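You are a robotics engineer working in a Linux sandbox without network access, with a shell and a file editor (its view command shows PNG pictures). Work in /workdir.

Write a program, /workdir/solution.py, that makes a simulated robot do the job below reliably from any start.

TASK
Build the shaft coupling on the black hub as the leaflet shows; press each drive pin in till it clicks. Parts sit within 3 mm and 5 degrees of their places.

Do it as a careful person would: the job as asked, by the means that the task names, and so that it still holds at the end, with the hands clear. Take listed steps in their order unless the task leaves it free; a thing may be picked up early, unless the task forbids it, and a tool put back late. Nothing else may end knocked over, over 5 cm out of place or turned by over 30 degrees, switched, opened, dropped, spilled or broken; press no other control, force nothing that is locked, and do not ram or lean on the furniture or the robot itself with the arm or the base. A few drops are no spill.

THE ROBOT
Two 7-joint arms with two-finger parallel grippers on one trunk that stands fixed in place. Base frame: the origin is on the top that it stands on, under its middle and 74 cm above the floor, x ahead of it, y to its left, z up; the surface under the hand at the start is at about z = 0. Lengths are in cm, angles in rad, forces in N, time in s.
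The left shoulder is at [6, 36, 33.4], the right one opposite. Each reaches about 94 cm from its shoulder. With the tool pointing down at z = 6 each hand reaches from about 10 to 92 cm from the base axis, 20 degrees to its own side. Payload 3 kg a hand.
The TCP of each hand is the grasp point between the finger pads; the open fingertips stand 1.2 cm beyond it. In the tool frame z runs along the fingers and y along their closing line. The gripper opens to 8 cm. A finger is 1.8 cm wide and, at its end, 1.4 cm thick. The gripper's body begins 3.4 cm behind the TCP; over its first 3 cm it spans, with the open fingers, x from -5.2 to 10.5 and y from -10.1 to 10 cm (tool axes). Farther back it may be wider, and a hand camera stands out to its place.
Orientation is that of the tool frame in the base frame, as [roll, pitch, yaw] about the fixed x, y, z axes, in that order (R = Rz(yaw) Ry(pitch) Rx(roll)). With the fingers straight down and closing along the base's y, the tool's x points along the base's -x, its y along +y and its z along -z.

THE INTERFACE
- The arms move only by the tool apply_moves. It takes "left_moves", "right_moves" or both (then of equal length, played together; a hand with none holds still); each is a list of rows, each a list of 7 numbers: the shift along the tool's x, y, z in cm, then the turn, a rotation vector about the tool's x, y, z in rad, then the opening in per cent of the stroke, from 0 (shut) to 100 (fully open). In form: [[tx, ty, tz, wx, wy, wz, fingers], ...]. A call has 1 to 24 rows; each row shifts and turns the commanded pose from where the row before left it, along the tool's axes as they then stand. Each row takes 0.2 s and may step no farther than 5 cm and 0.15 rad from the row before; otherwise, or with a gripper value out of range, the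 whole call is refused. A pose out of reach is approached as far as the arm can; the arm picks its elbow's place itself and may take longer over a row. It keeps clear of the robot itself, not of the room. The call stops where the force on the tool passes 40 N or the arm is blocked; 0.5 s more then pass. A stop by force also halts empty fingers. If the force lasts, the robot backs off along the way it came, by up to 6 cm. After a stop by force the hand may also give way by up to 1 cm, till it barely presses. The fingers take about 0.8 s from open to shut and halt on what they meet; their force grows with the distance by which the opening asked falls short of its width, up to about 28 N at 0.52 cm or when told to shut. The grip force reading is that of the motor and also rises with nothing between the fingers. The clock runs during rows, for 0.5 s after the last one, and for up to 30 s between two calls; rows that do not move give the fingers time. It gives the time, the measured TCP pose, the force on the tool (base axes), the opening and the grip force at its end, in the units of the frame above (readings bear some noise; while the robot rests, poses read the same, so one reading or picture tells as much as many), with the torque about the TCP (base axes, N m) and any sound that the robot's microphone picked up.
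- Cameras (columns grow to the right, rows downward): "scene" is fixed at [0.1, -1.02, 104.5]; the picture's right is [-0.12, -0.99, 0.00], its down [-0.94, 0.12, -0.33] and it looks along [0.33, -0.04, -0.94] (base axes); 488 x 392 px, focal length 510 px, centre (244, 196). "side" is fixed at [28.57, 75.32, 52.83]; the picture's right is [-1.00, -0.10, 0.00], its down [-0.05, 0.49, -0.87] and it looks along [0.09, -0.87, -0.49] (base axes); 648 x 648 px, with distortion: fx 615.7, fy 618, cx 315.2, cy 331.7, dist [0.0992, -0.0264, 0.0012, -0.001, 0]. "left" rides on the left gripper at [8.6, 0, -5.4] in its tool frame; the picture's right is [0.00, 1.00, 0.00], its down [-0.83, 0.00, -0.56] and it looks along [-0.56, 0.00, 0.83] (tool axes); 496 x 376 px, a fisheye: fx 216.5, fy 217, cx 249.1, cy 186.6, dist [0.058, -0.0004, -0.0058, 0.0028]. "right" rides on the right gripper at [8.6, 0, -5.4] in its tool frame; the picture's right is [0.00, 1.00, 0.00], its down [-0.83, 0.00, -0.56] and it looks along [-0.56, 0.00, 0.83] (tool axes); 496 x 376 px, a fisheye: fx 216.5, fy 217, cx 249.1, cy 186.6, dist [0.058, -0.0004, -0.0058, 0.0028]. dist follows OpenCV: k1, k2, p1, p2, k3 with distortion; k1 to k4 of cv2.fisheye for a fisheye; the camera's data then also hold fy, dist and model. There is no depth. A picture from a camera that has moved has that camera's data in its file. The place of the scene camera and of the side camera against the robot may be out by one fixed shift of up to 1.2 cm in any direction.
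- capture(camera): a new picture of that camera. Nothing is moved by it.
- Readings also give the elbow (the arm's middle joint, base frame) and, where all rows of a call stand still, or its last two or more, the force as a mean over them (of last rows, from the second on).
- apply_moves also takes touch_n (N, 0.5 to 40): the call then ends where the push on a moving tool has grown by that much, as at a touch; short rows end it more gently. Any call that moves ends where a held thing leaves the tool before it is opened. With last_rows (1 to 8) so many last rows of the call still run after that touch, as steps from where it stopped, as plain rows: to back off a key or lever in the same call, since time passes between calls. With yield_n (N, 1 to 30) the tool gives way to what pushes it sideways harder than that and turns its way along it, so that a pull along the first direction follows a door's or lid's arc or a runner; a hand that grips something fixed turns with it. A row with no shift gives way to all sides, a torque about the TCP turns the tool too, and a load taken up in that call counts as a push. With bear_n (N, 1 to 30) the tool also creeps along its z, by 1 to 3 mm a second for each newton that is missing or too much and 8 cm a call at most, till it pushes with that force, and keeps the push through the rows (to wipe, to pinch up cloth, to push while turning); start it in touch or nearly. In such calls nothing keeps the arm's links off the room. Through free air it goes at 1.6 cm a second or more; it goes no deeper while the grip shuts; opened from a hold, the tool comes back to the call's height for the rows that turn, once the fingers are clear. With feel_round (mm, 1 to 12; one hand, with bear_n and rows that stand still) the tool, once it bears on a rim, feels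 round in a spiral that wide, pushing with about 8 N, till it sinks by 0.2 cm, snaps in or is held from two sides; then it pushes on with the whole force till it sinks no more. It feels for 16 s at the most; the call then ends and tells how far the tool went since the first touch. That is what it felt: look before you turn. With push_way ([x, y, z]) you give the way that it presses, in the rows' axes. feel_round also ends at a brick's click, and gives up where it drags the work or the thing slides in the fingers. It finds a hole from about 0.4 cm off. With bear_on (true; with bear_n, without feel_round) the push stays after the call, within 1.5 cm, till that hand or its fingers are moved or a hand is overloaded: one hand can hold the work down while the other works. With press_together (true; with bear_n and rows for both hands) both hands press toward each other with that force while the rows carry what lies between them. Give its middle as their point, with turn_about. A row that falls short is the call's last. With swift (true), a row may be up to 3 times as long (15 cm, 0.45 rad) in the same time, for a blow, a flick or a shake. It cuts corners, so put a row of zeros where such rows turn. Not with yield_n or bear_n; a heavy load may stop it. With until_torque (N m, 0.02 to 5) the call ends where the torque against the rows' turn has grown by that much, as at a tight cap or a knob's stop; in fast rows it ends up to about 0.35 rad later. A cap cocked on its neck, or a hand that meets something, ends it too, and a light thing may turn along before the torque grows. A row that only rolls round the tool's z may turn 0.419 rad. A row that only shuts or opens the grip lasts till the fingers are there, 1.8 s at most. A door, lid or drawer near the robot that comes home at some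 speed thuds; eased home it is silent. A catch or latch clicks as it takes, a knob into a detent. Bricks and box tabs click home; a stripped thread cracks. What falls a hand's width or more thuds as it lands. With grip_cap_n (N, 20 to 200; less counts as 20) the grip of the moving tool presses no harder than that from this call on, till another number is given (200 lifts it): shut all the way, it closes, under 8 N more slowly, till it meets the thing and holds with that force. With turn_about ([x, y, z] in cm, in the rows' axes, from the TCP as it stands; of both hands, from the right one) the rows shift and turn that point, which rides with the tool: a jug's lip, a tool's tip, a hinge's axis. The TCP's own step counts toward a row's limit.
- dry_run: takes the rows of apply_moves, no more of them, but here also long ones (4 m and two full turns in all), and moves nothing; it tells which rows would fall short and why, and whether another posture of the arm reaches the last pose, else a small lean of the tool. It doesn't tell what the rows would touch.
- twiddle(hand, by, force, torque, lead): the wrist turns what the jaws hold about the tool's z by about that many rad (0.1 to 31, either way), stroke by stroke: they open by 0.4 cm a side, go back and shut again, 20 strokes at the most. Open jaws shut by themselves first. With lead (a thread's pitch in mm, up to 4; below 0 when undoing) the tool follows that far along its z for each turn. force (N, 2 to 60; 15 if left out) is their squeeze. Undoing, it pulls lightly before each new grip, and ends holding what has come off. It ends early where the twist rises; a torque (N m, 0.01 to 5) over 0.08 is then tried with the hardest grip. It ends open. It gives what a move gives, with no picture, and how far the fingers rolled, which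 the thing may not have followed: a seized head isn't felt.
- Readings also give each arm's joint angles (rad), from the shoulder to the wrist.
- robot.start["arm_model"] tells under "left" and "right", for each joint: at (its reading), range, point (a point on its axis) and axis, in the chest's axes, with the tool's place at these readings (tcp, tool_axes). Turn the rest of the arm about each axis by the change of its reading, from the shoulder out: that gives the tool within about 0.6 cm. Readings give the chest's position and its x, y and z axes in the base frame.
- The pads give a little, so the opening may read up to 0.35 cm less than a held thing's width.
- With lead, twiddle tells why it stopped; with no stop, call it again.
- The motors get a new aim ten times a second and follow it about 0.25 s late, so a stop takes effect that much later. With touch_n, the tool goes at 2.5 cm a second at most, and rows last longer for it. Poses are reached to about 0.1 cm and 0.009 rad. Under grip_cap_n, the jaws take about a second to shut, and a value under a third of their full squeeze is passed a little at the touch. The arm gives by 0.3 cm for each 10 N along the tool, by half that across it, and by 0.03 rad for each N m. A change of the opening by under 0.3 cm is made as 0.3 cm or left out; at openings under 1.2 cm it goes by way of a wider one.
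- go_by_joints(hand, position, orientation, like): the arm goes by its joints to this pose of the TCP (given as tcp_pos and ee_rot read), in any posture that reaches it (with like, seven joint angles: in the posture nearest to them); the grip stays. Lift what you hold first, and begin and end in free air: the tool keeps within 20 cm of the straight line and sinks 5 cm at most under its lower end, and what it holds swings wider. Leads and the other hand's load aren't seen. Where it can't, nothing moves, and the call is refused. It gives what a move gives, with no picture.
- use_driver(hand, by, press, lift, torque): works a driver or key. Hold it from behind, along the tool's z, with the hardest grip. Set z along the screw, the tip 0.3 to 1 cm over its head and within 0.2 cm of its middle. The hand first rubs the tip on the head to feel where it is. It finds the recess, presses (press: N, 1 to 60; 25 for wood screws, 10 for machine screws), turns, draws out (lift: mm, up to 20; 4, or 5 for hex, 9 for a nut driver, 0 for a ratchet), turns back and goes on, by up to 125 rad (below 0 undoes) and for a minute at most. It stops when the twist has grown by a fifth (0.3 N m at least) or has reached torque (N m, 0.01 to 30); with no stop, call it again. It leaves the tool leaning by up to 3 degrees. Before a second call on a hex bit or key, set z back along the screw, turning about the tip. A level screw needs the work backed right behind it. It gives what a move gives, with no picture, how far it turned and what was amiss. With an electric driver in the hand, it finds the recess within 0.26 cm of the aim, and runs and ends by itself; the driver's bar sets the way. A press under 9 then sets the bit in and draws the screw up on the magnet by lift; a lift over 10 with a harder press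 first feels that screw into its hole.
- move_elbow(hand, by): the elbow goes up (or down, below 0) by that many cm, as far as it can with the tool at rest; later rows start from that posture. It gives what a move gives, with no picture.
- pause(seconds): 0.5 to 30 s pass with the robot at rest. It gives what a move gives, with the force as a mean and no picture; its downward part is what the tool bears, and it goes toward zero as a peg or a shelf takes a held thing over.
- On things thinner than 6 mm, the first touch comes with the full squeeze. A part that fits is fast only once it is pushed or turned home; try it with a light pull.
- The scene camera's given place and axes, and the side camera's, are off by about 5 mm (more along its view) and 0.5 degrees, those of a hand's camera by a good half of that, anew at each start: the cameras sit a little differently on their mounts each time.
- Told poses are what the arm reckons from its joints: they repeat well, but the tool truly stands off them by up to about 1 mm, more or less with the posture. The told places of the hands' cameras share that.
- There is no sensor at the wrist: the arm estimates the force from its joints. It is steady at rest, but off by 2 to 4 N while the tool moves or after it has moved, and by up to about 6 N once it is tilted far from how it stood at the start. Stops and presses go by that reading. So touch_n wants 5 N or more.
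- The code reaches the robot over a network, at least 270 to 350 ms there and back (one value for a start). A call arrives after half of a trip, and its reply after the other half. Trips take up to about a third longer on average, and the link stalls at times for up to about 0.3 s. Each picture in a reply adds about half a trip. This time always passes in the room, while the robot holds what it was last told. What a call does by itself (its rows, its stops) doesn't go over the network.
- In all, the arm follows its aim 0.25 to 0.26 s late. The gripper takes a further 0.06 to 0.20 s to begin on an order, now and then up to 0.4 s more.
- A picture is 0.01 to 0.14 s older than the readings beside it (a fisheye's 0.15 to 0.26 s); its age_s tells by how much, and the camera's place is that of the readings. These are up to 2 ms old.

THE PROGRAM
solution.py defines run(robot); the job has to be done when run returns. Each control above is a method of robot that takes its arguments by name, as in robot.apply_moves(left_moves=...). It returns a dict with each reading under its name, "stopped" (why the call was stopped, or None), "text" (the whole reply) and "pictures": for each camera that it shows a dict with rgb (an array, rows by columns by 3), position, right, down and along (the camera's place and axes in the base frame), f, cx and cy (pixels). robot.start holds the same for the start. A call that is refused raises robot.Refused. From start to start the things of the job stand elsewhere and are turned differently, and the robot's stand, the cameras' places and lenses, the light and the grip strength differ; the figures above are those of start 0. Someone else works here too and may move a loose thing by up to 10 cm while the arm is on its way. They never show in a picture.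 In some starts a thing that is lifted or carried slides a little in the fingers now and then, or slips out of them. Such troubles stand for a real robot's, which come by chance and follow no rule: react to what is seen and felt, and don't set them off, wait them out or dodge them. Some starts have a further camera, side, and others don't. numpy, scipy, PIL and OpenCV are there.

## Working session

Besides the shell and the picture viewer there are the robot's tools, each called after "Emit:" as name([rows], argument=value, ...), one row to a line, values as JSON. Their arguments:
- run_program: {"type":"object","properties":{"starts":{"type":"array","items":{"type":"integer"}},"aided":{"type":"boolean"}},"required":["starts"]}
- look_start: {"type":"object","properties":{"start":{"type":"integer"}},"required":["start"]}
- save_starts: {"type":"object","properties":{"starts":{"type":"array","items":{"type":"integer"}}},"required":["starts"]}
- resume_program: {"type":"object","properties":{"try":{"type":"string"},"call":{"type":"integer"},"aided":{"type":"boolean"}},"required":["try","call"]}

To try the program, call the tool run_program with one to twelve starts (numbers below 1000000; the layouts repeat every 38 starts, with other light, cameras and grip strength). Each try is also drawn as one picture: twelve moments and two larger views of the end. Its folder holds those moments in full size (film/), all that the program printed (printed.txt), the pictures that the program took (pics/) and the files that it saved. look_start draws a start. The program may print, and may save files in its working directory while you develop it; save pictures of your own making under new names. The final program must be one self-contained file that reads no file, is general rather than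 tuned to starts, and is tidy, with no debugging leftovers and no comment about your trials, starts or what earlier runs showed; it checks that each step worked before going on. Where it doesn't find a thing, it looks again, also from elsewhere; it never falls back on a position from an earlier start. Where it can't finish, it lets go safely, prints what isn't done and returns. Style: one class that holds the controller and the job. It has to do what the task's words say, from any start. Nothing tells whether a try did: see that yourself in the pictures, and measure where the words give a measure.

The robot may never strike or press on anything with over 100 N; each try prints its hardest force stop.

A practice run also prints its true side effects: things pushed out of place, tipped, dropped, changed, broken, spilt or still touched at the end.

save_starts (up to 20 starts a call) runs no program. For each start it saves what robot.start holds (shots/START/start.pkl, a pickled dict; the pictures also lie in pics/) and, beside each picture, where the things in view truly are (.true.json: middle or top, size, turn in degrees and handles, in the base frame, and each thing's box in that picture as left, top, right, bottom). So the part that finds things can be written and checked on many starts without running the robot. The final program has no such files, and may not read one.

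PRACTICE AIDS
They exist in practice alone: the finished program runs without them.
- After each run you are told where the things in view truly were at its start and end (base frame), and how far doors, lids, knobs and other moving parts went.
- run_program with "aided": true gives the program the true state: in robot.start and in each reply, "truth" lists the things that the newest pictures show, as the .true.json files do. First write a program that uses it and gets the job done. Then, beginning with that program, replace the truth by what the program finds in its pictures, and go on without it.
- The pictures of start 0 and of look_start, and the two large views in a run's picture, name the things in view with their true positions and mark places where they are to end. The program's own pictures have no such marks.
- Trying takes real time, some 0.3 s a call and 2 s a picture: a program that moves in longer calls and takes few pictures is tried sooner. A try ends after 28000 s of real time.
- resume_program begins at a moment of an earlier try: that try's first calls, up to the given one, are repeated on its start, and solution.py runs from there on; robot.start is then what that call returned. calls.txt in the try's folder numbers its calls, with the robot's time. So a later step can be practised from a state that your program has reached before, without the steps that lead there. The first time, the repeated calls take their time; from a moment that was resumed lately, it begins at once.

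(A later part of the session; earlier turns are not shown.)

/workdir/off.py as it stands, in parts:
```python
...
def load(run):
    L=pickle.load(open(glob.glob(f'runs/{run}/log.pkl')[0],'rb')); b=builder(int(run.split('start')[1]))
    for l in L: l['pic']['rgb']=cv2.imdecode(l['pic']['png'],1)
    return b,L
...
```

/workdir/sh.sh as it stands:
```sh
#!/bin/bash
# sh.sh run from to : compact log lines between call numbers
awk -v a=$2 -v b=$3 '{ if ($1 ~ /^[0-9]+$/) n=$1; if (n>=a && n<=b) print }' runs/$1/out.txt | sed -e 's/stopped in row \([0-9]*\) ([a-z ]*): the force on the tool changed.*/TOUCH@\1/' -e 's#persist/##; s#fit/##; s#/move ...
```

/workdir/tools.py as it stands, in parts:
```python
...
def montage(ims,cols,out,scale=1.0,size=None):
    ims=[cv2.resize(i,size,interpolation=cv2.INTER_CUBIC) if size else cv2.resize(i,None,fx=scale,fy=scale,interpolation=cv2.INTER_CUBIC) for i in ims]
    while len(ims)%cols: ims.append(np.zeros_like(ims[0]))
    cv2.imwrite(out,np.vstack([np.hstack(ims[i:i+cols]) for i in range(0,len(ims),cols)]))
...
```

```bash
cd /workdir; ./sh.sh 013_start0 60 80 | grep -v "PIC\|park"; echo ======; grep -h "SHORT\|TROUBLE\|INHAND\|SHOWS\|went since" runs/013_start9/out.txt | sed -e 's#persist/fit/##; s/np.float64//g' | cut -c1-200; echo =====;  grep -h "SHORT\|TROUBLE\|INHAND\|went since" runs/013_start3/out.txt | sed -e 's#persist/fit/##; s/np.float64//g' | cut -c1-200 | head -16
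```

```text
61 128.6 pick/go l [41.51,-2.55,6.82] F [0.2,0.9,2.4] w 5.21 0.1 [ 0.8  0.4  0.   2.3 -0.   0.4  1. ] 
     m pin 1 [41.89 -2.45] 3.308 rise 0.0 fit 0.0 
63 136.0 pick/look_at/go l [40.88,-4.81,9.47] F [0.2,0.1,2.2] w 5.21 0.0 [ 0.6  0.4  0.2  2.3 -0.2  0.5 -3.1] 
65 138.4 pick/go l [44.34,-9.41,6.76] F [-0.4,-0.9,1.7] w 5.21 0.1 [ 0.7  0.6  0.2  2.  -0.2  0.6 -3.1] 
     m pin 1 [44.22 -9.19] 5.344 rise 0.0 fit 0.77 
     m pin 2 [44.14 -9.1 ] 5.35 rise 0.05 fit 0.65 
67 141.8 pick/grip/lower l [44.38,-9.45,1.92] F [-0.1,0.5,1.6] w 2.9 0.0 
68 143.1 pick/grip/lower l [44.36,-9.46,1.43] F [-0.3,-0.1,1.8] w 2.9 0.2 
69 144.7 pick/grip/close_on/f l [44.36,-9.46,1.44] F [-0.1,0.0,2.0] w 1.26 28.4 
70 146.2 pick/rise_to l [44.34,-9.47,8.51] F [0.3,1.0,0.5] w 1.26 27.5 
71 150.3 hand_over/go l [42.0,-15.03,18.0] F [1.2,-0.4,-0.4] w 1.26 28.0 [ 0.8  0.3  0.2  2.1  0.3  0.4 -0.8] 
72 154.6 hand_over/go r [42.85,-24.05,20.62] F [-2.7,-2.8,0.6] w 8.0 0.0 [-1.3  0.1  1.2  2.6  1.2  1.3 -2.6] 
73 158.7 hand_over r [42.26,-17.5,18.18] F [-5.2,-2.8,0.2] w 2.94 0.2 
74 160.1 hand_over/close_on/f r [42.26,-17.51,18.17] F [-5.1,-3.0,0.1] w 1.3 28.6 
75 162.0 hand_over/release/f l [42.0,-15.04,17.99] F [1.1,-0.5,0.8] w 2.88 0.1 
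76 163.7 hand_over l [41.62,-11.9,26.48] F [0.7,-0.4,1.5] w 2.88 0.0 
   REFUSED seat/hub/go right [33.2 -8.7 19. ] [ 0.79 -0.24  0.    2.75  0.    0.62  0.81] 
78 170.8 seat/hub/go/follow r [34.42,-17.15,12.27] F [0.2,-1.9,-2.0] w 1.3 27.9 [-0.3 -0.   0.8  2.7  0.6  0.9 -0.9] 
79 174.5 seat/hub/go/follow r [33.27,-8.64,19.05] F [-0.2,-0.2,-2.6] w 1.3 27.9 [ 0.8 -0.2  0.   2.8  0.   0.6  0.8] 
80 175.8 seat/hub/go r [33.23,-8.7,12.97] F [0.5,-0.2,-0.8] w 1.3 28.2 [ 0.8 -0.1  0.   2.8  0.   0.4  0.8] 
======
INHAND spacer [-0.03 -0.    1.36] [-0.07  0.01  0.09] 0.0 0.51
SHORT spacer 6 False [0.04 0.02 1.37]
75 177.1 seat/move r [17.97, 14.76, 5.95] F [0.5, 0.2, 1.7] w 4.45 30.4 the right tool went since the first touch: [0.01, -0.09, -0.34] stopped in row 5 (right hand): it sank and bears again, or is he
TROUBLE the spacer does not go home
INHAND spacer [ 0.06 -0.    1.4 ] [0.18 0.01 0.04] 0.0 0.58
SHORT spacer 6 False [0.04 0.05 0.07]
SHOWS spacer 6 0.07 [[(1.0)], [(0.0), (0.0), (0.0), (0.3), (0.4), (0.0)], [(0.0), (0.0), (0.0), (0.0), (0.0), (0.0)], [(0.0), (0.0), (0.0), (0.0), (0.0), (0.0)], [(0.1)]]
SHORT pin 0 False [0.03 0.03 1.21]
132 306.1 seat/move r [22.96, 14.67, 6.66] F [0.4, -0.9, 2.4] w 1.3 32.3 the right tool went since the first touch: [0.45, -0.1, -1.15] stopped in row 5 (right hand): it sank and bears again, or is he
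SHOWS pin 0 -0.35 [[(1.0)], [(1.0), (0.0), (0.2), (0.2), (0.3), (0.0)], [(0.0), (0.0), (0.0), (0.0), (0.0), (0.0)], [(0.0), (0.0), (0.0), (0.0), (0.0), (0.0)], [(0.0)]]
SHORT pin 1 False [-0.02  0.    1.21]
161 378.8 seat/move r [20.29, 19.36, 6.87] F [0.0, 0.2, 2.2] w 1.31 31.6 the right tool went since the first touch: [-0.04, 0.53, -0.95] stopped in row 5 (right hand): it sank and bears again, or is h
TROUBLE the pin does not go home
SHORT pin 1 False [-0.05  0.06  1.4 ]
195 460.4 seat/move r [20.32, 19.22, 6.89] F [-0.1, -1.0, 1.0] w 1.31 32.0 the right tool went since the first touch: [-0.01, 0.36, -1.12] stopped in row 5 (right hand): it sank and bears again, or is
TROUBLE the pin does not go home
SHORT pin 1 False [-0.    0.02  1.33]
229 541.6 seat/move r [20.34, 19.26, 6.84] F [0.5, -1.4, 1.2] w 1.31 31.8 the right tool went since the first touch: [0.02, 0.38, -1.11] stopped in row 5 (right hand): it sank and bears again, or is h
TROUBLE the pin does not go home
SHORT pin 1 False [ 0.01 -0.    1.35]
263 627.0 seat/move r [20.35, 19.26, 6.8] F [-0.5, -0.6, 3.2] w 1.31 31.2 the right tool went since the first touch: [0.01, 0.48, -1.16] stopped in row 5 (right hand): it sank and bears again, or is h
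TROUBLE the pin does not go home
SHORT pin 1 False [-0.05  0.07  1.33]
297 710.1 seat/move r [20.34, 19.19, 6.81] F [0.3, -0.9, 1.3] w 1.31 31.4 the right tool went since the first touch: [0.06, 0.33, -1.12] stopped in row 5 (right hand): it sank and bears again, or is h
TROUBLE the pin does not go home
SHORT pin 1 False [-0.02  0.03  1.3 ]
331 791.7 seat/move r [20.38, 19.24, 6.79] F [0.8, 0.4, 1.4] w 1.31 32.5 the right tool went since the first touch: [0.02, 0.37, -1.1] stopped in row 5 (right hand): it sank and bears again, or is hel
TROUBLE the pin does not go home
SHORT pin 1 False [-0.02  0.05  1.35]
365 873.1 seat/move r [20.35, 19.3, 6.85] F [0.6, -1.6, 1.5] w 1.31 31.8 the right tool went since the first touch: [0.02, 0.4, -1.13] stopped in row 5 (right hand): it sank and bears again, or is hel
SHOWS pin 1 -0.18 [[(1.0)], [(1.0), (1.0), (0.0), (0.3), (0.4), (0.0)], [(0.0), (0.0), (0.0), (0.0), (0.0), (0.0)], [(0.0), (0.0), (0.0), (0.0), (0.0), (0.0)], [(0.1)]]
SHORT pin 2 False [0.01 0.06 1.11]
398 962.4 seat/move r [16.23, 19.0, 7.58] F [-0.3, 0.2, 8.6] w 1.26 32.3 the right tool went since the first touch: [0.51, -0.05, -0.19] 
TROUBLE the pin does not go home
SHORT pin 2 False [0.03 0.02 1.26]
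437 1057.7 seat/move r [15.51, 19.39, 6.72] F [-0.1, -1.5, 0.9] w 1.31 32.2 the right tool went since the first touch: [-0.16, 0.36, -1.15] stopped in row 5 (right hand): it sank and bears again, or i
TROUBLE the right arm falls short of its goal
=====
INHAND spacer [0.03 0.   1.4 ] [ 0.17 -0.15  0.01] 0.0 0.56
SHORT spacer 6 False [-0.09  0.01  1.43]
116 230.2 seat/move r [20.53, 2.42, 5.34] F [-0.7, -0.1, 1.5] w 4.35 39.8 the right tool went since the first touch: [-0.03, -0.06, -1.37] stopped in row 5 (right hand): it sank and bears again, or is
TROUBLE the pin slipped out of the left hand
SHORT pin 0 False [ 0.06 -0.04  1.17]
159 331.1 seat/move r [25.33, 2.91, 6.58] F [0.2, -0.6, 1.6] w 1.29 40.1 the right tool went since the first touch: [0.06, -0.24, -0.64] heard: snap stopped in row 5 (right hand): it sank and bears ag
SHORT pin 1 False [-0.01  0.03  0.74]
SHORT pin 2 False [-0.04 -0.    1.16]
217 457.7 seat/move r [17.69, 5.98, 6.96] F [-2.5, -0.1, 0.9] w 1.29 40.0 the right tool went since the first touch: [-0.03, -0.04, -0.91] stopped in row 5 (right hand): it sank and bears again, or is
TROUBLE the left arm falls short of its goal
TROUBLE the left arm falls short of its goal
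TROUBLE the left arm finds no way to [22. 29.  9.]
TROUBLE the left arm finds no way to [22. 28.  9.]
TROUBLE the left arm finds no way to [21. 27.  9.]
TROUBLE the left arm finds no way to [20. 26.  9.]
TROUBLE the left arm finds no way to [18. 30.  7.]
```

```bash
cd /workdir; ./sh.sh 013_start9 18 75 175 | grep -v "PIC\|park\|REFUSED" | sed 's#survey/calibrate/##' | grep -v "hub/go.* w .*\[" | head -48; ./sh.sh 013_start9 150 166 200 | grep -v "PIC\|park\|REFUSED"
```

```text
18 32.6 survey/sweep/look_at/go l [37.99,18.01,39.96] F [1.4,-1.1,-0.8] w 8.0 0.0 [ 0.5 -0.6  0.   2.5  0.   1.3  0.5] 
19 35.1 survey/sweep/look_at/go l [61.22,43.2,30.89] F [-0.1,-0.3,0.6] w 8.0 0.1 [-0.3  0.3  0.   1.6  0.3  1.6  0.5] 
21 38.1 survey/sweep/look_at/go l [34.34,43.16,30.85] F [2.1,-0.7,0.0] w 8.0 0.1 [-0.2 -0.4 -0.   2.5 -0.   1.6  0. ] 
     m hub 1 [16.72 19.14] -0.099 rise -0.11 fit 0.91 ('err',[0.12,0.04])
     m hub 1 [16.71 19.27] -0.097 rise -0.06 fit 0.94 ('err',[0.11,0.17])
     m hub 1 [16.74 19.12] -0.097 rise -0.1 fit 0.93 ('err',[0.14,0.02])
     m hub 1 [16.64 19.03] -0.098 rise -0.1 fit 0.95 ('err',[0.04,-0.07])
     m hub 1 [16.83 19.39] -0.096 rise -0.03 fit 0.97 ('err',[0.23,0.29])
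     m hub 1 [16.83 19.32] -0.096 rise 0.09 fit 0.82 ('err',[0.23,0.22])
     m hub 1 [16.81 19.4 ] -0.097 rise 0.1 fit 0.75 ('err',[0.21,0.3])
     m hub 1 [16.82 18.87] -0.097 rise 0.11 fit 0.82 ('err',[0.22,-0.23])
     m hub 1 [16.82 18.87] -0.097 rise 0.11 fit 0.83 ('err',[0.22,-0.23])
     m hub 1 [16.5  19.14] -0.101 rise -0.03 fit 0.8 ('err',[-0.1,0.04])
50 121.2 place_hub/grip/lower r [16.53,19.12,5.91] F [1.0,0.5,0.4] w 3.93 0.1 
51 122.5 place_hub/grip/lower r [16.51,19.09,5.42] F [1.0,0.5,-0.6] w 3.93 0.1 
52 124.1 place_hub/grip/close_on/f r [16.53,19.11,5.44] F [2.8,2.1,0.2] w 2.37 31.9 
53 125.3 place_hub r [16.53,19.09,5.44] F [3.2,6.6,-12.0] w 2.37 31.8 
54 128.6 place_hub r [17.93,14.84,5.55] F [-1.7,4.9,-8.5] w 2.35 32.1 
55 129.8 place_hub r [17.93,14.84,5.55] F [-3.1,-3.5,8.5] w 2.35 32.0 
56 132.5 place_hub/release/f r [17.93,14.84,5.55] F [1.0,0.9,0.9] w 3.85 0.1 
57 134.0 place_hub/rise_to r [18.14,14.88,10.98] F [0.1,-1.1,0.8] w 3.85 0.0 
     m hub 1 [17.84 14.89] -0.033 rise -0.03 fit 0.8 ('err',[-0.16,0.09])
61 147.8 pick/look_at/go r [55.55,-7.67,12.58] F [-0.1,0.8,-0.6] w 3.85 0.0 [ 0.5  0.4 -0.   2.1  0.   0.6  0.5] 
63 149.9 pick/go r [50.85,-7.56,6.86] F [0.9,-0.3,0.4] w 3.85 0.0 [ 0.6  0.4 -0.   2.3  0.   0.4  0.6] 
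     m spacer 1 [50.8  -7.59] -0.0 rise 0.0 fit 0.89 ('err',[-0.1,0.01])
     m spacer 2 [50.83 -7.58] 0.0 rise -0.03 fit 0.89 ('err',[-0.07,0.02])
65 153.5 pick/grip/lower r [50.82,-7.53,1.8] F [1.6,-1.0,0.4] w 6.04 0.1 
66 154.8 pick/grip/lower r [50.81,-7.53,1.32] F [1.3,-0.3,1.6] w 6.04 0.0 
67 156.9 pick/grip/close_on/f r [50.81,-7.53,1.33] F [1.3,-0.2,1.7] w 4.47 31.7 
68 158.4 pick/rise_to r [50.75,-7.59,8.31] F [-0.9,-0.4,0.0] w 4.47 32.5 <spacer [-0.15 -0.01  0.91] 0>
     m hub 1 [17.87 14.85] -0.032 rise -0.04 fit 0.8 ('err',[-0.13,0.05])
INHAND spacer [-0.03 -0.    1.36] [-0.07  0.01  0.09] 0.0 0.51
71 163.9 seat/go r [37.98,-18.05,39.99] F [1.6,-1.3,1.7] w 4.47 31.9 [ 0.5 -0.6  0.   2.5  0.   1.3  0.5] <spacer [-0.12  0.05  0.89] 0>
72 166.5 seat/go r [17.83,14.81,9.64] F [0.3,-0.1,0.7] w 4.47 31.8 [ 1.4  0.3 -0.   2.3  0.   0.5 -0.5] <spacer [-0.1   0.01  0.94] 0>
73 168.3 seat/lower r [17.87,14.83,7.2] F [0.2,-0.4,0.6] w 4.47 31.9 <spacer [-0.09  0.05  0.9 ] 0>
74 170.7 seat/lower r [17.91,14.85,6.49] F [1.7,0.2,0.9] w 4.46 31.5 TOUCH@8
SHORT spacer 6 False [0.04 0.02 1.37]
75 177.1 seat r [17.97,14.76,5.95] F [0.5,0.2,1.7] w 4.45 30.4 the right tool went since the first touch: [0.01,-0.09,-0.34] stopped in row 5 (right hand): it sank and bears a
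150 343.7 hand_over/close_on/f r [42.22,-17.44,18.33] F [-0.6,1.0,0.8] w 1.3 32.7 
151 345.5 hand_over/release/f l [42.02,-15.03,17.99] F [0.4,-1.1,-0.1] w 2.87 0.1 
152 347.1 hand_over l [41.68,-11.84,26.48] F [-0.5,-1.7,-0.5] w 2.87 0.2 
154 354.1 seat/hub/go/follow r [35.03,-2.61,11.73] F [1.3,-2.0,0.9] w 1.3 32.1 [ 0.1  0.3  0.6  2.4  0.6  0.9 -0.9] <ve pin [ 0.29 -0.06  1.76] 38>
155 357.6 seat/hub/go/follow r [22.56,17.35,13.01] F [0.9,-0.3,1.1] w 1.3 32.0 [ 1.3  0.3 -0.   2.2  0.   0.6  0.8] <ve pin [ 0.29 -0.02  1.81] 0>
     m hub 1 [17.87 14.85] -0.033 rise -0.04 fit 0.77 ('err',[-0.03,0.05])
157 360.9 seat/go r [37.99,-18.02,39.95] F [1.2,0.4,0.5] w 1.3 32.4 [ 0.5 -0.6  0.   2.5  0.   1.3  0.5] <ve pin [0.29 0.02 1.75] 0>
158 363.5 seat/go r [20.33,18.82,12.57] F [0.7,-1.1,-0.1] w 1.3 32.1 [ 1.3  0.4 -0.   2.2  0.   0.6 -0.5] <ve pin [0.33 0.   1.77] 0>
159 366.0 seat/lower r [20.31,18.87,8.7] F [0.5,-0.5,-0.9] w 1.3 32.2 <ve pin [ 0.28 -0.03  1.8 ] 0>
160 368.5 seat/lower r [20.31,18.81,7.82] F [1.0,-0.8,1.4] w 1.3 32.0 TOUCH@9
SHORT pin 1 False [-0.02  0.    1.21]
161 378.8 seat r [20.29,19.36,6.87] F [0.0,0.2,2.2] w 1.31 31.6 the right tool went since the first touch: [-0.04,0.53,-0.95] stopped in row 5 (right hand): it sank and bears again,or is held from two
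162 381.4 seat r [20.3,19.48,6.79] F [-2.2,-8.9,24.1] w 1.33 31.9 <ve pin [0.49 0.03 1.59] 7>
163 382.9 seat/rise_to r [20.24,19.34,12.6] F [0.0,-0.5,-1.0] w 1.31 31.9 <ve pin [0.44 0.06 1.6 ] 5>
TROUBLE the pin does not go home
164 384.8 recover/put_down/look_at/go r [40.61,8.39,16.25] F [0.1,-0.7,-0.4] w 1.31 32.3 [ 0.9  0.3 -0.   2.2  0.   0.7 -0.2] <ve pin [ 0.44 -0.01  1.65] 5>
165 386.0 recover/put_down/look_at/go r [40.56,8.46,10.23] F [0.6,0.8,0.6] w 1.31 32.1 [ 0.9  0.4 -0.   2.2  0.   0.6 -0.2] <ve pin [0.44 0.04 1.63] 5>
```

```bash
cd /workdir; grep -n "TROUBLE" runs/013_start3/out.txt | head -4; n=$(grep -B1 "slipped" runs/013_start3/out.txt | head -1 | cut -d' ' -f1); ./sh.sh 013_start3 $((n-4)) $((n+3)) 260 | grep -v PIC; grep -B3 "falls short" runs/013_start3/out.txt | sed 's#persist/fit/##' | cut -c1-420 | grep -v PIC | head -8; cat > t.py <<'EOF'
from off import *
ims=[]
b,L=load('013_start0')
for l in L:
    if l['n'] in (60,62,52): ims.append(l['pic']['rgb'][...,::-1])
montage(ims,3,'v/a.png',1.0)
for run in ('013_start0','013_start3','013_start9'):
    b,L=load(run); print(run,[ (a.lens_fix[:3].round(2),np.degrees(a.lens_fix[3:]).round(2)) for a in L[-1]['state']['arms'].values()])
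EOF
python3 t.py
```

```text
169:TROUBLE the pin slipped out of the left hand
290:TROUBLE the left arm falls short of its goal
297:TROUBLE the left arm falls short of its goal
299:TROUBLE the left arm finds no way to [22. 29.  9.]
132 262.5 hand_over/close_on/f l [42.24,17.53,18.24] F [0.7,2.5,3.2] w 1.29 39.9 
133 264.1 hand_over/release/f r [42.01,14.97,17.99] F [0.8,-1.3,-0.4] w 2.86 0.1 
134 265.7 hand_over r [41.68,11.85,26.4] F [-1.4,-2.0,-0.4] w 2.86 0.0 
135 269.0 seat/hub/travel/park/go r [39.99,-54.02,42.05] F [-0.2,-1.0,1.1] w 2.86 0.0 [-0.6 -0.6  0.1  2.4  0.   1.3 -0.2] 
   REFUSED seat/hub/go left [25.5  4.7 13. ] [ 0.85 -0.1   0.18  2.83  0.04  0.41  1.41] 
136 272.3 seat/hub/go/follow l [33.1,15.26,10.96] F [-0.2,-1.1,-0.1] w 0.0 30.6 [-0.4 -0.1  1.   2.8  1.   0.6 -1.3] stopped (left hand): the held thing left the tool; the commanded pose is now the measured one 
TROUBLE the pin slipped out of the left hand
137 273.4 recover/rise_to l [33.08,15.27,11.05] F [-0.5,-1.0,0.4] w 0.0 31.1 
138 277.4 pick/look_at/go l [49.15,33.44,9.45] F [-0.4,1.4,1.0] w 0.0 31.4 [ 0.1  0.2 -0.   2.6  0.   0.4  0.6] 
228 483.9 set_aside/pick/look_at/travel/follow/follow/follow/follow/move l [22.0, 31.29, 22.72] F [-0.6, 3.2, 0.4] w 2.86 0.2 
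   REFUSED set_aside/pick/look_at/travel/follow left [22.  31.3  8.8] [ 2.04  1.39 -1.46  2.94  1.33  1.89 -0.57] it found no way there; nothing moved
229 485.7 set_aside/pick/look_at/travel/follow/move l [22.02, 31.33, 17.23] F [-1.7, -0.6, 1.4] w 2.86 0.2 left hand out of reach, approached as far as the arm can: row 3 (row 3: the arm would meet the robot's body; short by 1.5 cm and 0.0 rad) 
TROUBLE the left arm falls short of its goal
--
   REFUSED set_aside/pick/look_at/travel/follow/follow left [22.3 30.3  8.8] [-1.79  1.18  1.42  2.94 -1.07  1.41  1.05] it found no way there; nothing moved
   REFUSED set_aside/pick/look_at/travel/follow/follow/follow left [17.3 35.7  5.5] [-1.22  0.73  1.06  2.82 -0.8   1.38  0.92] it found no way there; nothing moved
232 496.6 set_aside/pick/look_at/travel/follow/follow/follow/move l [17.95, 36.08, 5.84] F [-0.3, 0.6, 2.0] w 2.86 0.1 left hand out of reach, approached as far as the arm can: row 4 (row 4: the arm would meet the robot's body; short by 0.9 cm and 0.035 rad) 
013_start0 [(array([0.11, 0.18, 0.11]), array([-0.11,  0.19, -0.06])), (array([0.05, 0.18, 0.12]), array([0.17, 0.13, 0.18]))]
013_start3 [(array([-0.19, -0.51,  0.43]), array([-0.21,  0.2 ,  0.28])), (array([ 0.12,  0.03, -0.76]), array([0.15, 0.12, 0.33]))]
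013_start9 [(array([-0.09, -0.02, -0.22]), array([ 0.09,  0.01, -0.01])), (array([-0.3 , -0.31, -0.05]), array([0.02, 0.05, 0.23]))]
```

View /workdir/v/a.png

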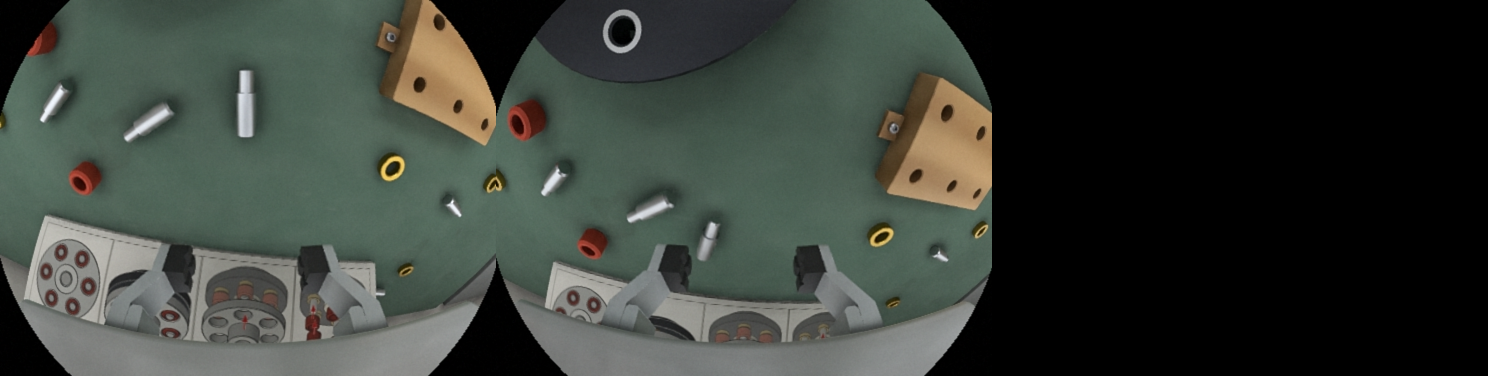

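```bash
cd /workdir; ls; wc -l src/*; cat build.sh; cat src/a_head.py
```

```text
base.py
base2.py
build.sh
cam.py
core.py
ed.py
exp.py
fix3.npy
k0.py
kin.py
meas.py
off.py
pics
proxy.py
runs
sh.sh
shots
solution.py
src
st.py
start0
t.py
t2.py
tools.py
v
  159 src/a_head.py
  151 src/a_vision.py
  238 src/b_motion.py
  189 src/c_see.py
   98 src/d_survey.py
   92 src/e_plan.py
  153 src/f_handle.py
   93 src/g_job.py
 1173 total
#!/bin/bash
# build.sh [extra files]: assemble solution.py from src/
cd /workdir
python3 - "$@" <<'PY'
import sys,glob
head=open('src/a_head.py').read(); i=head.index('\n\nclass CouplingBuilder')
s=head[:i]+open('src/a_vision.py').read()+head[i:]+''.join(open(f).read() for f in sorted(glob.glob('src/[b-y]_*.py')))
open('core.py','w').write(s)
for f in sys.argv[1:]: s+=open(f).read()
if len(sys.argv)>1: open('solution.py','w').write(s)
PY
"""Builds the pin-and-buffer shaft coupling on the black hub. Lengths in cm, angles in rad.

The hand cameras find the parts. Rings are picked from above and threaded under force guard. A pin lies
flat, so one hand picks it up and gives it to the other, which takes its thick end and presses it home.
"""
from itertools import product
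from types import SimpleNamespace as Record

import cv2
import numpy as np
from scipy.optimize import least_squares
from scipy.spatial.transform import Rotation

OTHER = {"left": "right", "right": "left"}
UP = np.array([0.0, 0.0, 1.0])
SIXTH = np.pi / 3
AZIMUTHS = np.arange(24) * np.pi / 12

# The arm: upper arm, forearm and wrist-to-TCP offsets, each in its own link's axes.
UPPER_ARM, FOREARM, HAND = np.array([[8.25, 0, 31.6], [-8.25, 0, 38.4], [-8.8, 0, 20.7]])
LENS = np.array([8.6, 0, -5.4])
STROKE, TIP = 8.0, 1.2

# The parts. The "cover" is the silver driven hub. `seat` is the height of a part's underside once it is
# fitted, `grip` that of the TCP over the underside, and `width` what the jaws close on.
FACE, BOLT_RADIUS, PIN_TOP = 3.8, 4.66, 6.85
PIN_SHANK, PIN_THIN, SPIGOT_TOP, BOSS_TOP, COVER_HOLE = 3.0, 0.5, 5.4, 4.6, 1.39
PARTS = {
    "hub": Record(radius=6.8, height=FACE, grip=5.45, width=2.4),
    "spacer": Record(radius=2.3, bore=1.22, height=0.9, seat=FACE, grip=1.4, width=4.6),
    "pin": Record(radius=0.7, height=4.5, seat=PIN_TOP - 4.5, grip=4.3, width=1.4),
    "collar": Record(radius=1.2, bore=0.74, height=0.8, seat=FACE, grip=1.4, width=2.4),
    "buffer": Record(radius=1.3, bore=0.73, height=2.0, seat=FACE + 0.8, grip=2.0, width=2.6),
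    "cover": Record(radius=6.8, height=1.75, seat=FACE + 0.9, grip=3.6, width=4.5),
}
PIN = PARTS["pin"]
HOLES, CENTRE = range(6), 6
STEPS = [("spacer", CENTRE), *product(("pin", "collar", "buffer"), HOLES), ("cover", CENTRE)]
RACK_TOP, LEAFLET_TOP, LEAFLET_LEAN = 2.0, 27.0, 0.5
TABLE = Record(near=-5.0, far=79.0, side=62.0)
SURVEY = [(45, -14), (58, -40), (30, -42), (20, -14), (20, 14), (45, 14), (58, 40), (30, 42)]
SEARCH = [(x, y * side) for side in (-1, 1) for x, y in ((34, 8), (14, 8), (2, 18), (24, 26), (44, 28), (66, 34),
                                                          (66, 52), (44, 52), (22, 54))]


def turn_y(a):
    c, s, o = np.cos(a), np.sin(a), np.zeros_like(a)
    return np.stack([c, o, s, o, o + 1, o, -s, o, c], -1).reshape(np.shape(a) + (3, 3))


def turn_z(a):
    c, s, o = np.cos(a), np.sin(a), np.zeros_like(a)
    return np.stack([c, -s, o, s, c, o, o, o, o + 1], -1).reshape(np.shape(a) + (3, 3))


def wrap(a, period=2 * np.pi):
    return (a + period / 2) % period - period / 2


def heading(a):
    return np.stack([np.cos(a), np.sin(a), np.zeros_like(a)], -1)


def at(xy, z=0.0):
    return np.array([xy[0], xy[1], z], float)


def apart(a, b):
    return float(np.hypot(a[0] - b[0], a[1] - b[1]))


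def changed(record, **changes):
    return Record(**{**vars(record), **changes})


def downward(azimuth, tilt=0.0):
    """Tool axes with the fingers down and the camera toward azimuth; tilt raises the camera."""
    return turn_z(azimuth) @ np.diag([1.0, -1.0, -1.0]) @ turn_y(tilt)


def azimuth_of(axes):
    return float(np.arctan2(axes[0, 1], -axes[1, 1]))


def circle(centre, radius, count=32):
    outward = heading(np.arange(count) * 2 * np.pi / count)
    return centre + radius * outward, outward


def block(xy, top, radius=0.0, half=(0.0, 0.0), yaw=0.0, bottom=-9.0, lean=0.0):
    """An obstacle: an upright box with rounded corners, leaning along its own x."""
    return [xy[0], xy[1], yaw, half[0], half[1], radius, bottom, top, lean]


def gaps(balls, blocks):
    """For each set of balls (..., n, 4), the least distance to any of the blocks."""
    least = np.full(balls.shape[:-2], 99.0)
    low, high = balls[..., :3].reshape(-1, 3).min(0) - 12, balls[..., :3].reshape(-1, 3).max(0) + 12
    for x, y, yaw, hx, hy, radius, bottom, top, lean in blocks:
        span = np.hypot(hx, hy) + radius + abs(lean) * top
        if not (low[0] - span < x < high[0] + span and low[1] - span < y < high[1] + span and low[2] < top):
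            continue
        dx, dy, z = balls[..., 0] - x, balls[..., 1] - y, balls[..., 2]
        u = (np.abs(dx * np.cos(yaw) + dy * np.sin(yaw) - lean * z) - hx) / np.hypot(1, lean)
        v = np.abs(dy * np.cos(yaw) - dx * np.sin(yaw)) - hy
        side = np.hypot(np.maximum(u, 0), np.maximum(v, 0)) + np.minimum(np.maximum(u, v), 0) - radius
        over = np.maximum(z - top, bottom - z)
        gap = np.hypot(np.maximum(side, 0), np.maximum(over, 0)) + np.minimum(np.maximum(side, over), 0)
        least = np.minimum(least, (gap - balls[..., 3]).min(-1))
    return least


def placed(balls, position, axes):
    """Tool-frame balls (n, 4) in the base frame, for one pose or a stack of poses."""
    centres = np.asarray(position)[..., None, :] + balls[:, :3] @ np.swapaxes(axes, -1, -2)
    return np.concatenate([centres, np.broadcast_to(balls[:, 3:], centres.shape[:-1] + (1,))], -1)


def finger_balls(opening, sides=(-1, 1)):
    return np.array([[x, side * (opening / 2 + share * min(2.65, 1.4 + 0.35 * (TIP - z))), z, 0.0]
                     for z in (TIP, 0.5, -0.3, -1.2, -2.3, -3.4) for x in (-0.9, 0, 0.9)
                     for share in (0, 0.33, 0.67, 1) for side in sides])


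def load_balls(load):
    """Points on the outside of a held part, in the tool frame."""
    part = PARTS[load.kind]
    points = np.concatenate([circle(z * UP, part.radius, 8 + 4 * int(part.radius))[0] for z in (0, part.height)])
    return placed(np.c_[points, np.zeros(len(points))], load.base, load.axes)


TOP = block((0, 0), 0, half=(200, 200), bottom=-99)
BODY = np.array([[x, y, z, 1.0] for x, z in ((-1.3, -4.4), (1.3, -4.4), (-2.2, -7), (2.2, -7), (-2.2, -9), (2.2, -9))
                 for y in np.linspace(-9.3, 9.3, 13)]
                + [[-4.7, y, z, 0.6] for y in (-1.5, 0, 1.5) for z in (-4.9, -6.3, -7.7, -9)]
                + [[8.6, 0, -6.3, 2.6], [6, 0, -9, 2], [0, 0, -13, 5.5], [0, 0, -18, 5.5], [0, 0, -24, 5.5]])


class CouplingBuilder:
    """Drives the robot and does the job. A step that fails raises RuntimeError."""

    def __init__(self, robot):
        self.robot = robot
        self.reading = robot.start
        self.clicked = False
        self.arms = {}
        for hand in OTHER:
            model = robot.start["arm_model"][hand]
            way = np.sign(model["axis"][0][2])
            low, high = np.array(model["range"]).T
            self.arms[hand] = Record(
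                shoulder=np.array(model["point"][0]) + robot.start["chest position"], low=low, high=high,
                signs=np.array([way, 1, way, 1, way, 1, way]), aim=self.pose(hand), opening=STROKE, load=None,
                parked=False, bad_poses=[], lens_fix=np.zeros(6), table_colour=np.array([80.0, 98.0, 83.0]))
        self.parts = []
        self.hub = None
        self.stacks = [[] for _ in range(CENTRE + 1)]
        self.rack = []
        self.leaflet = block((70, 0), LEAFLET_TOP, half=(20, TABLE.side))
```

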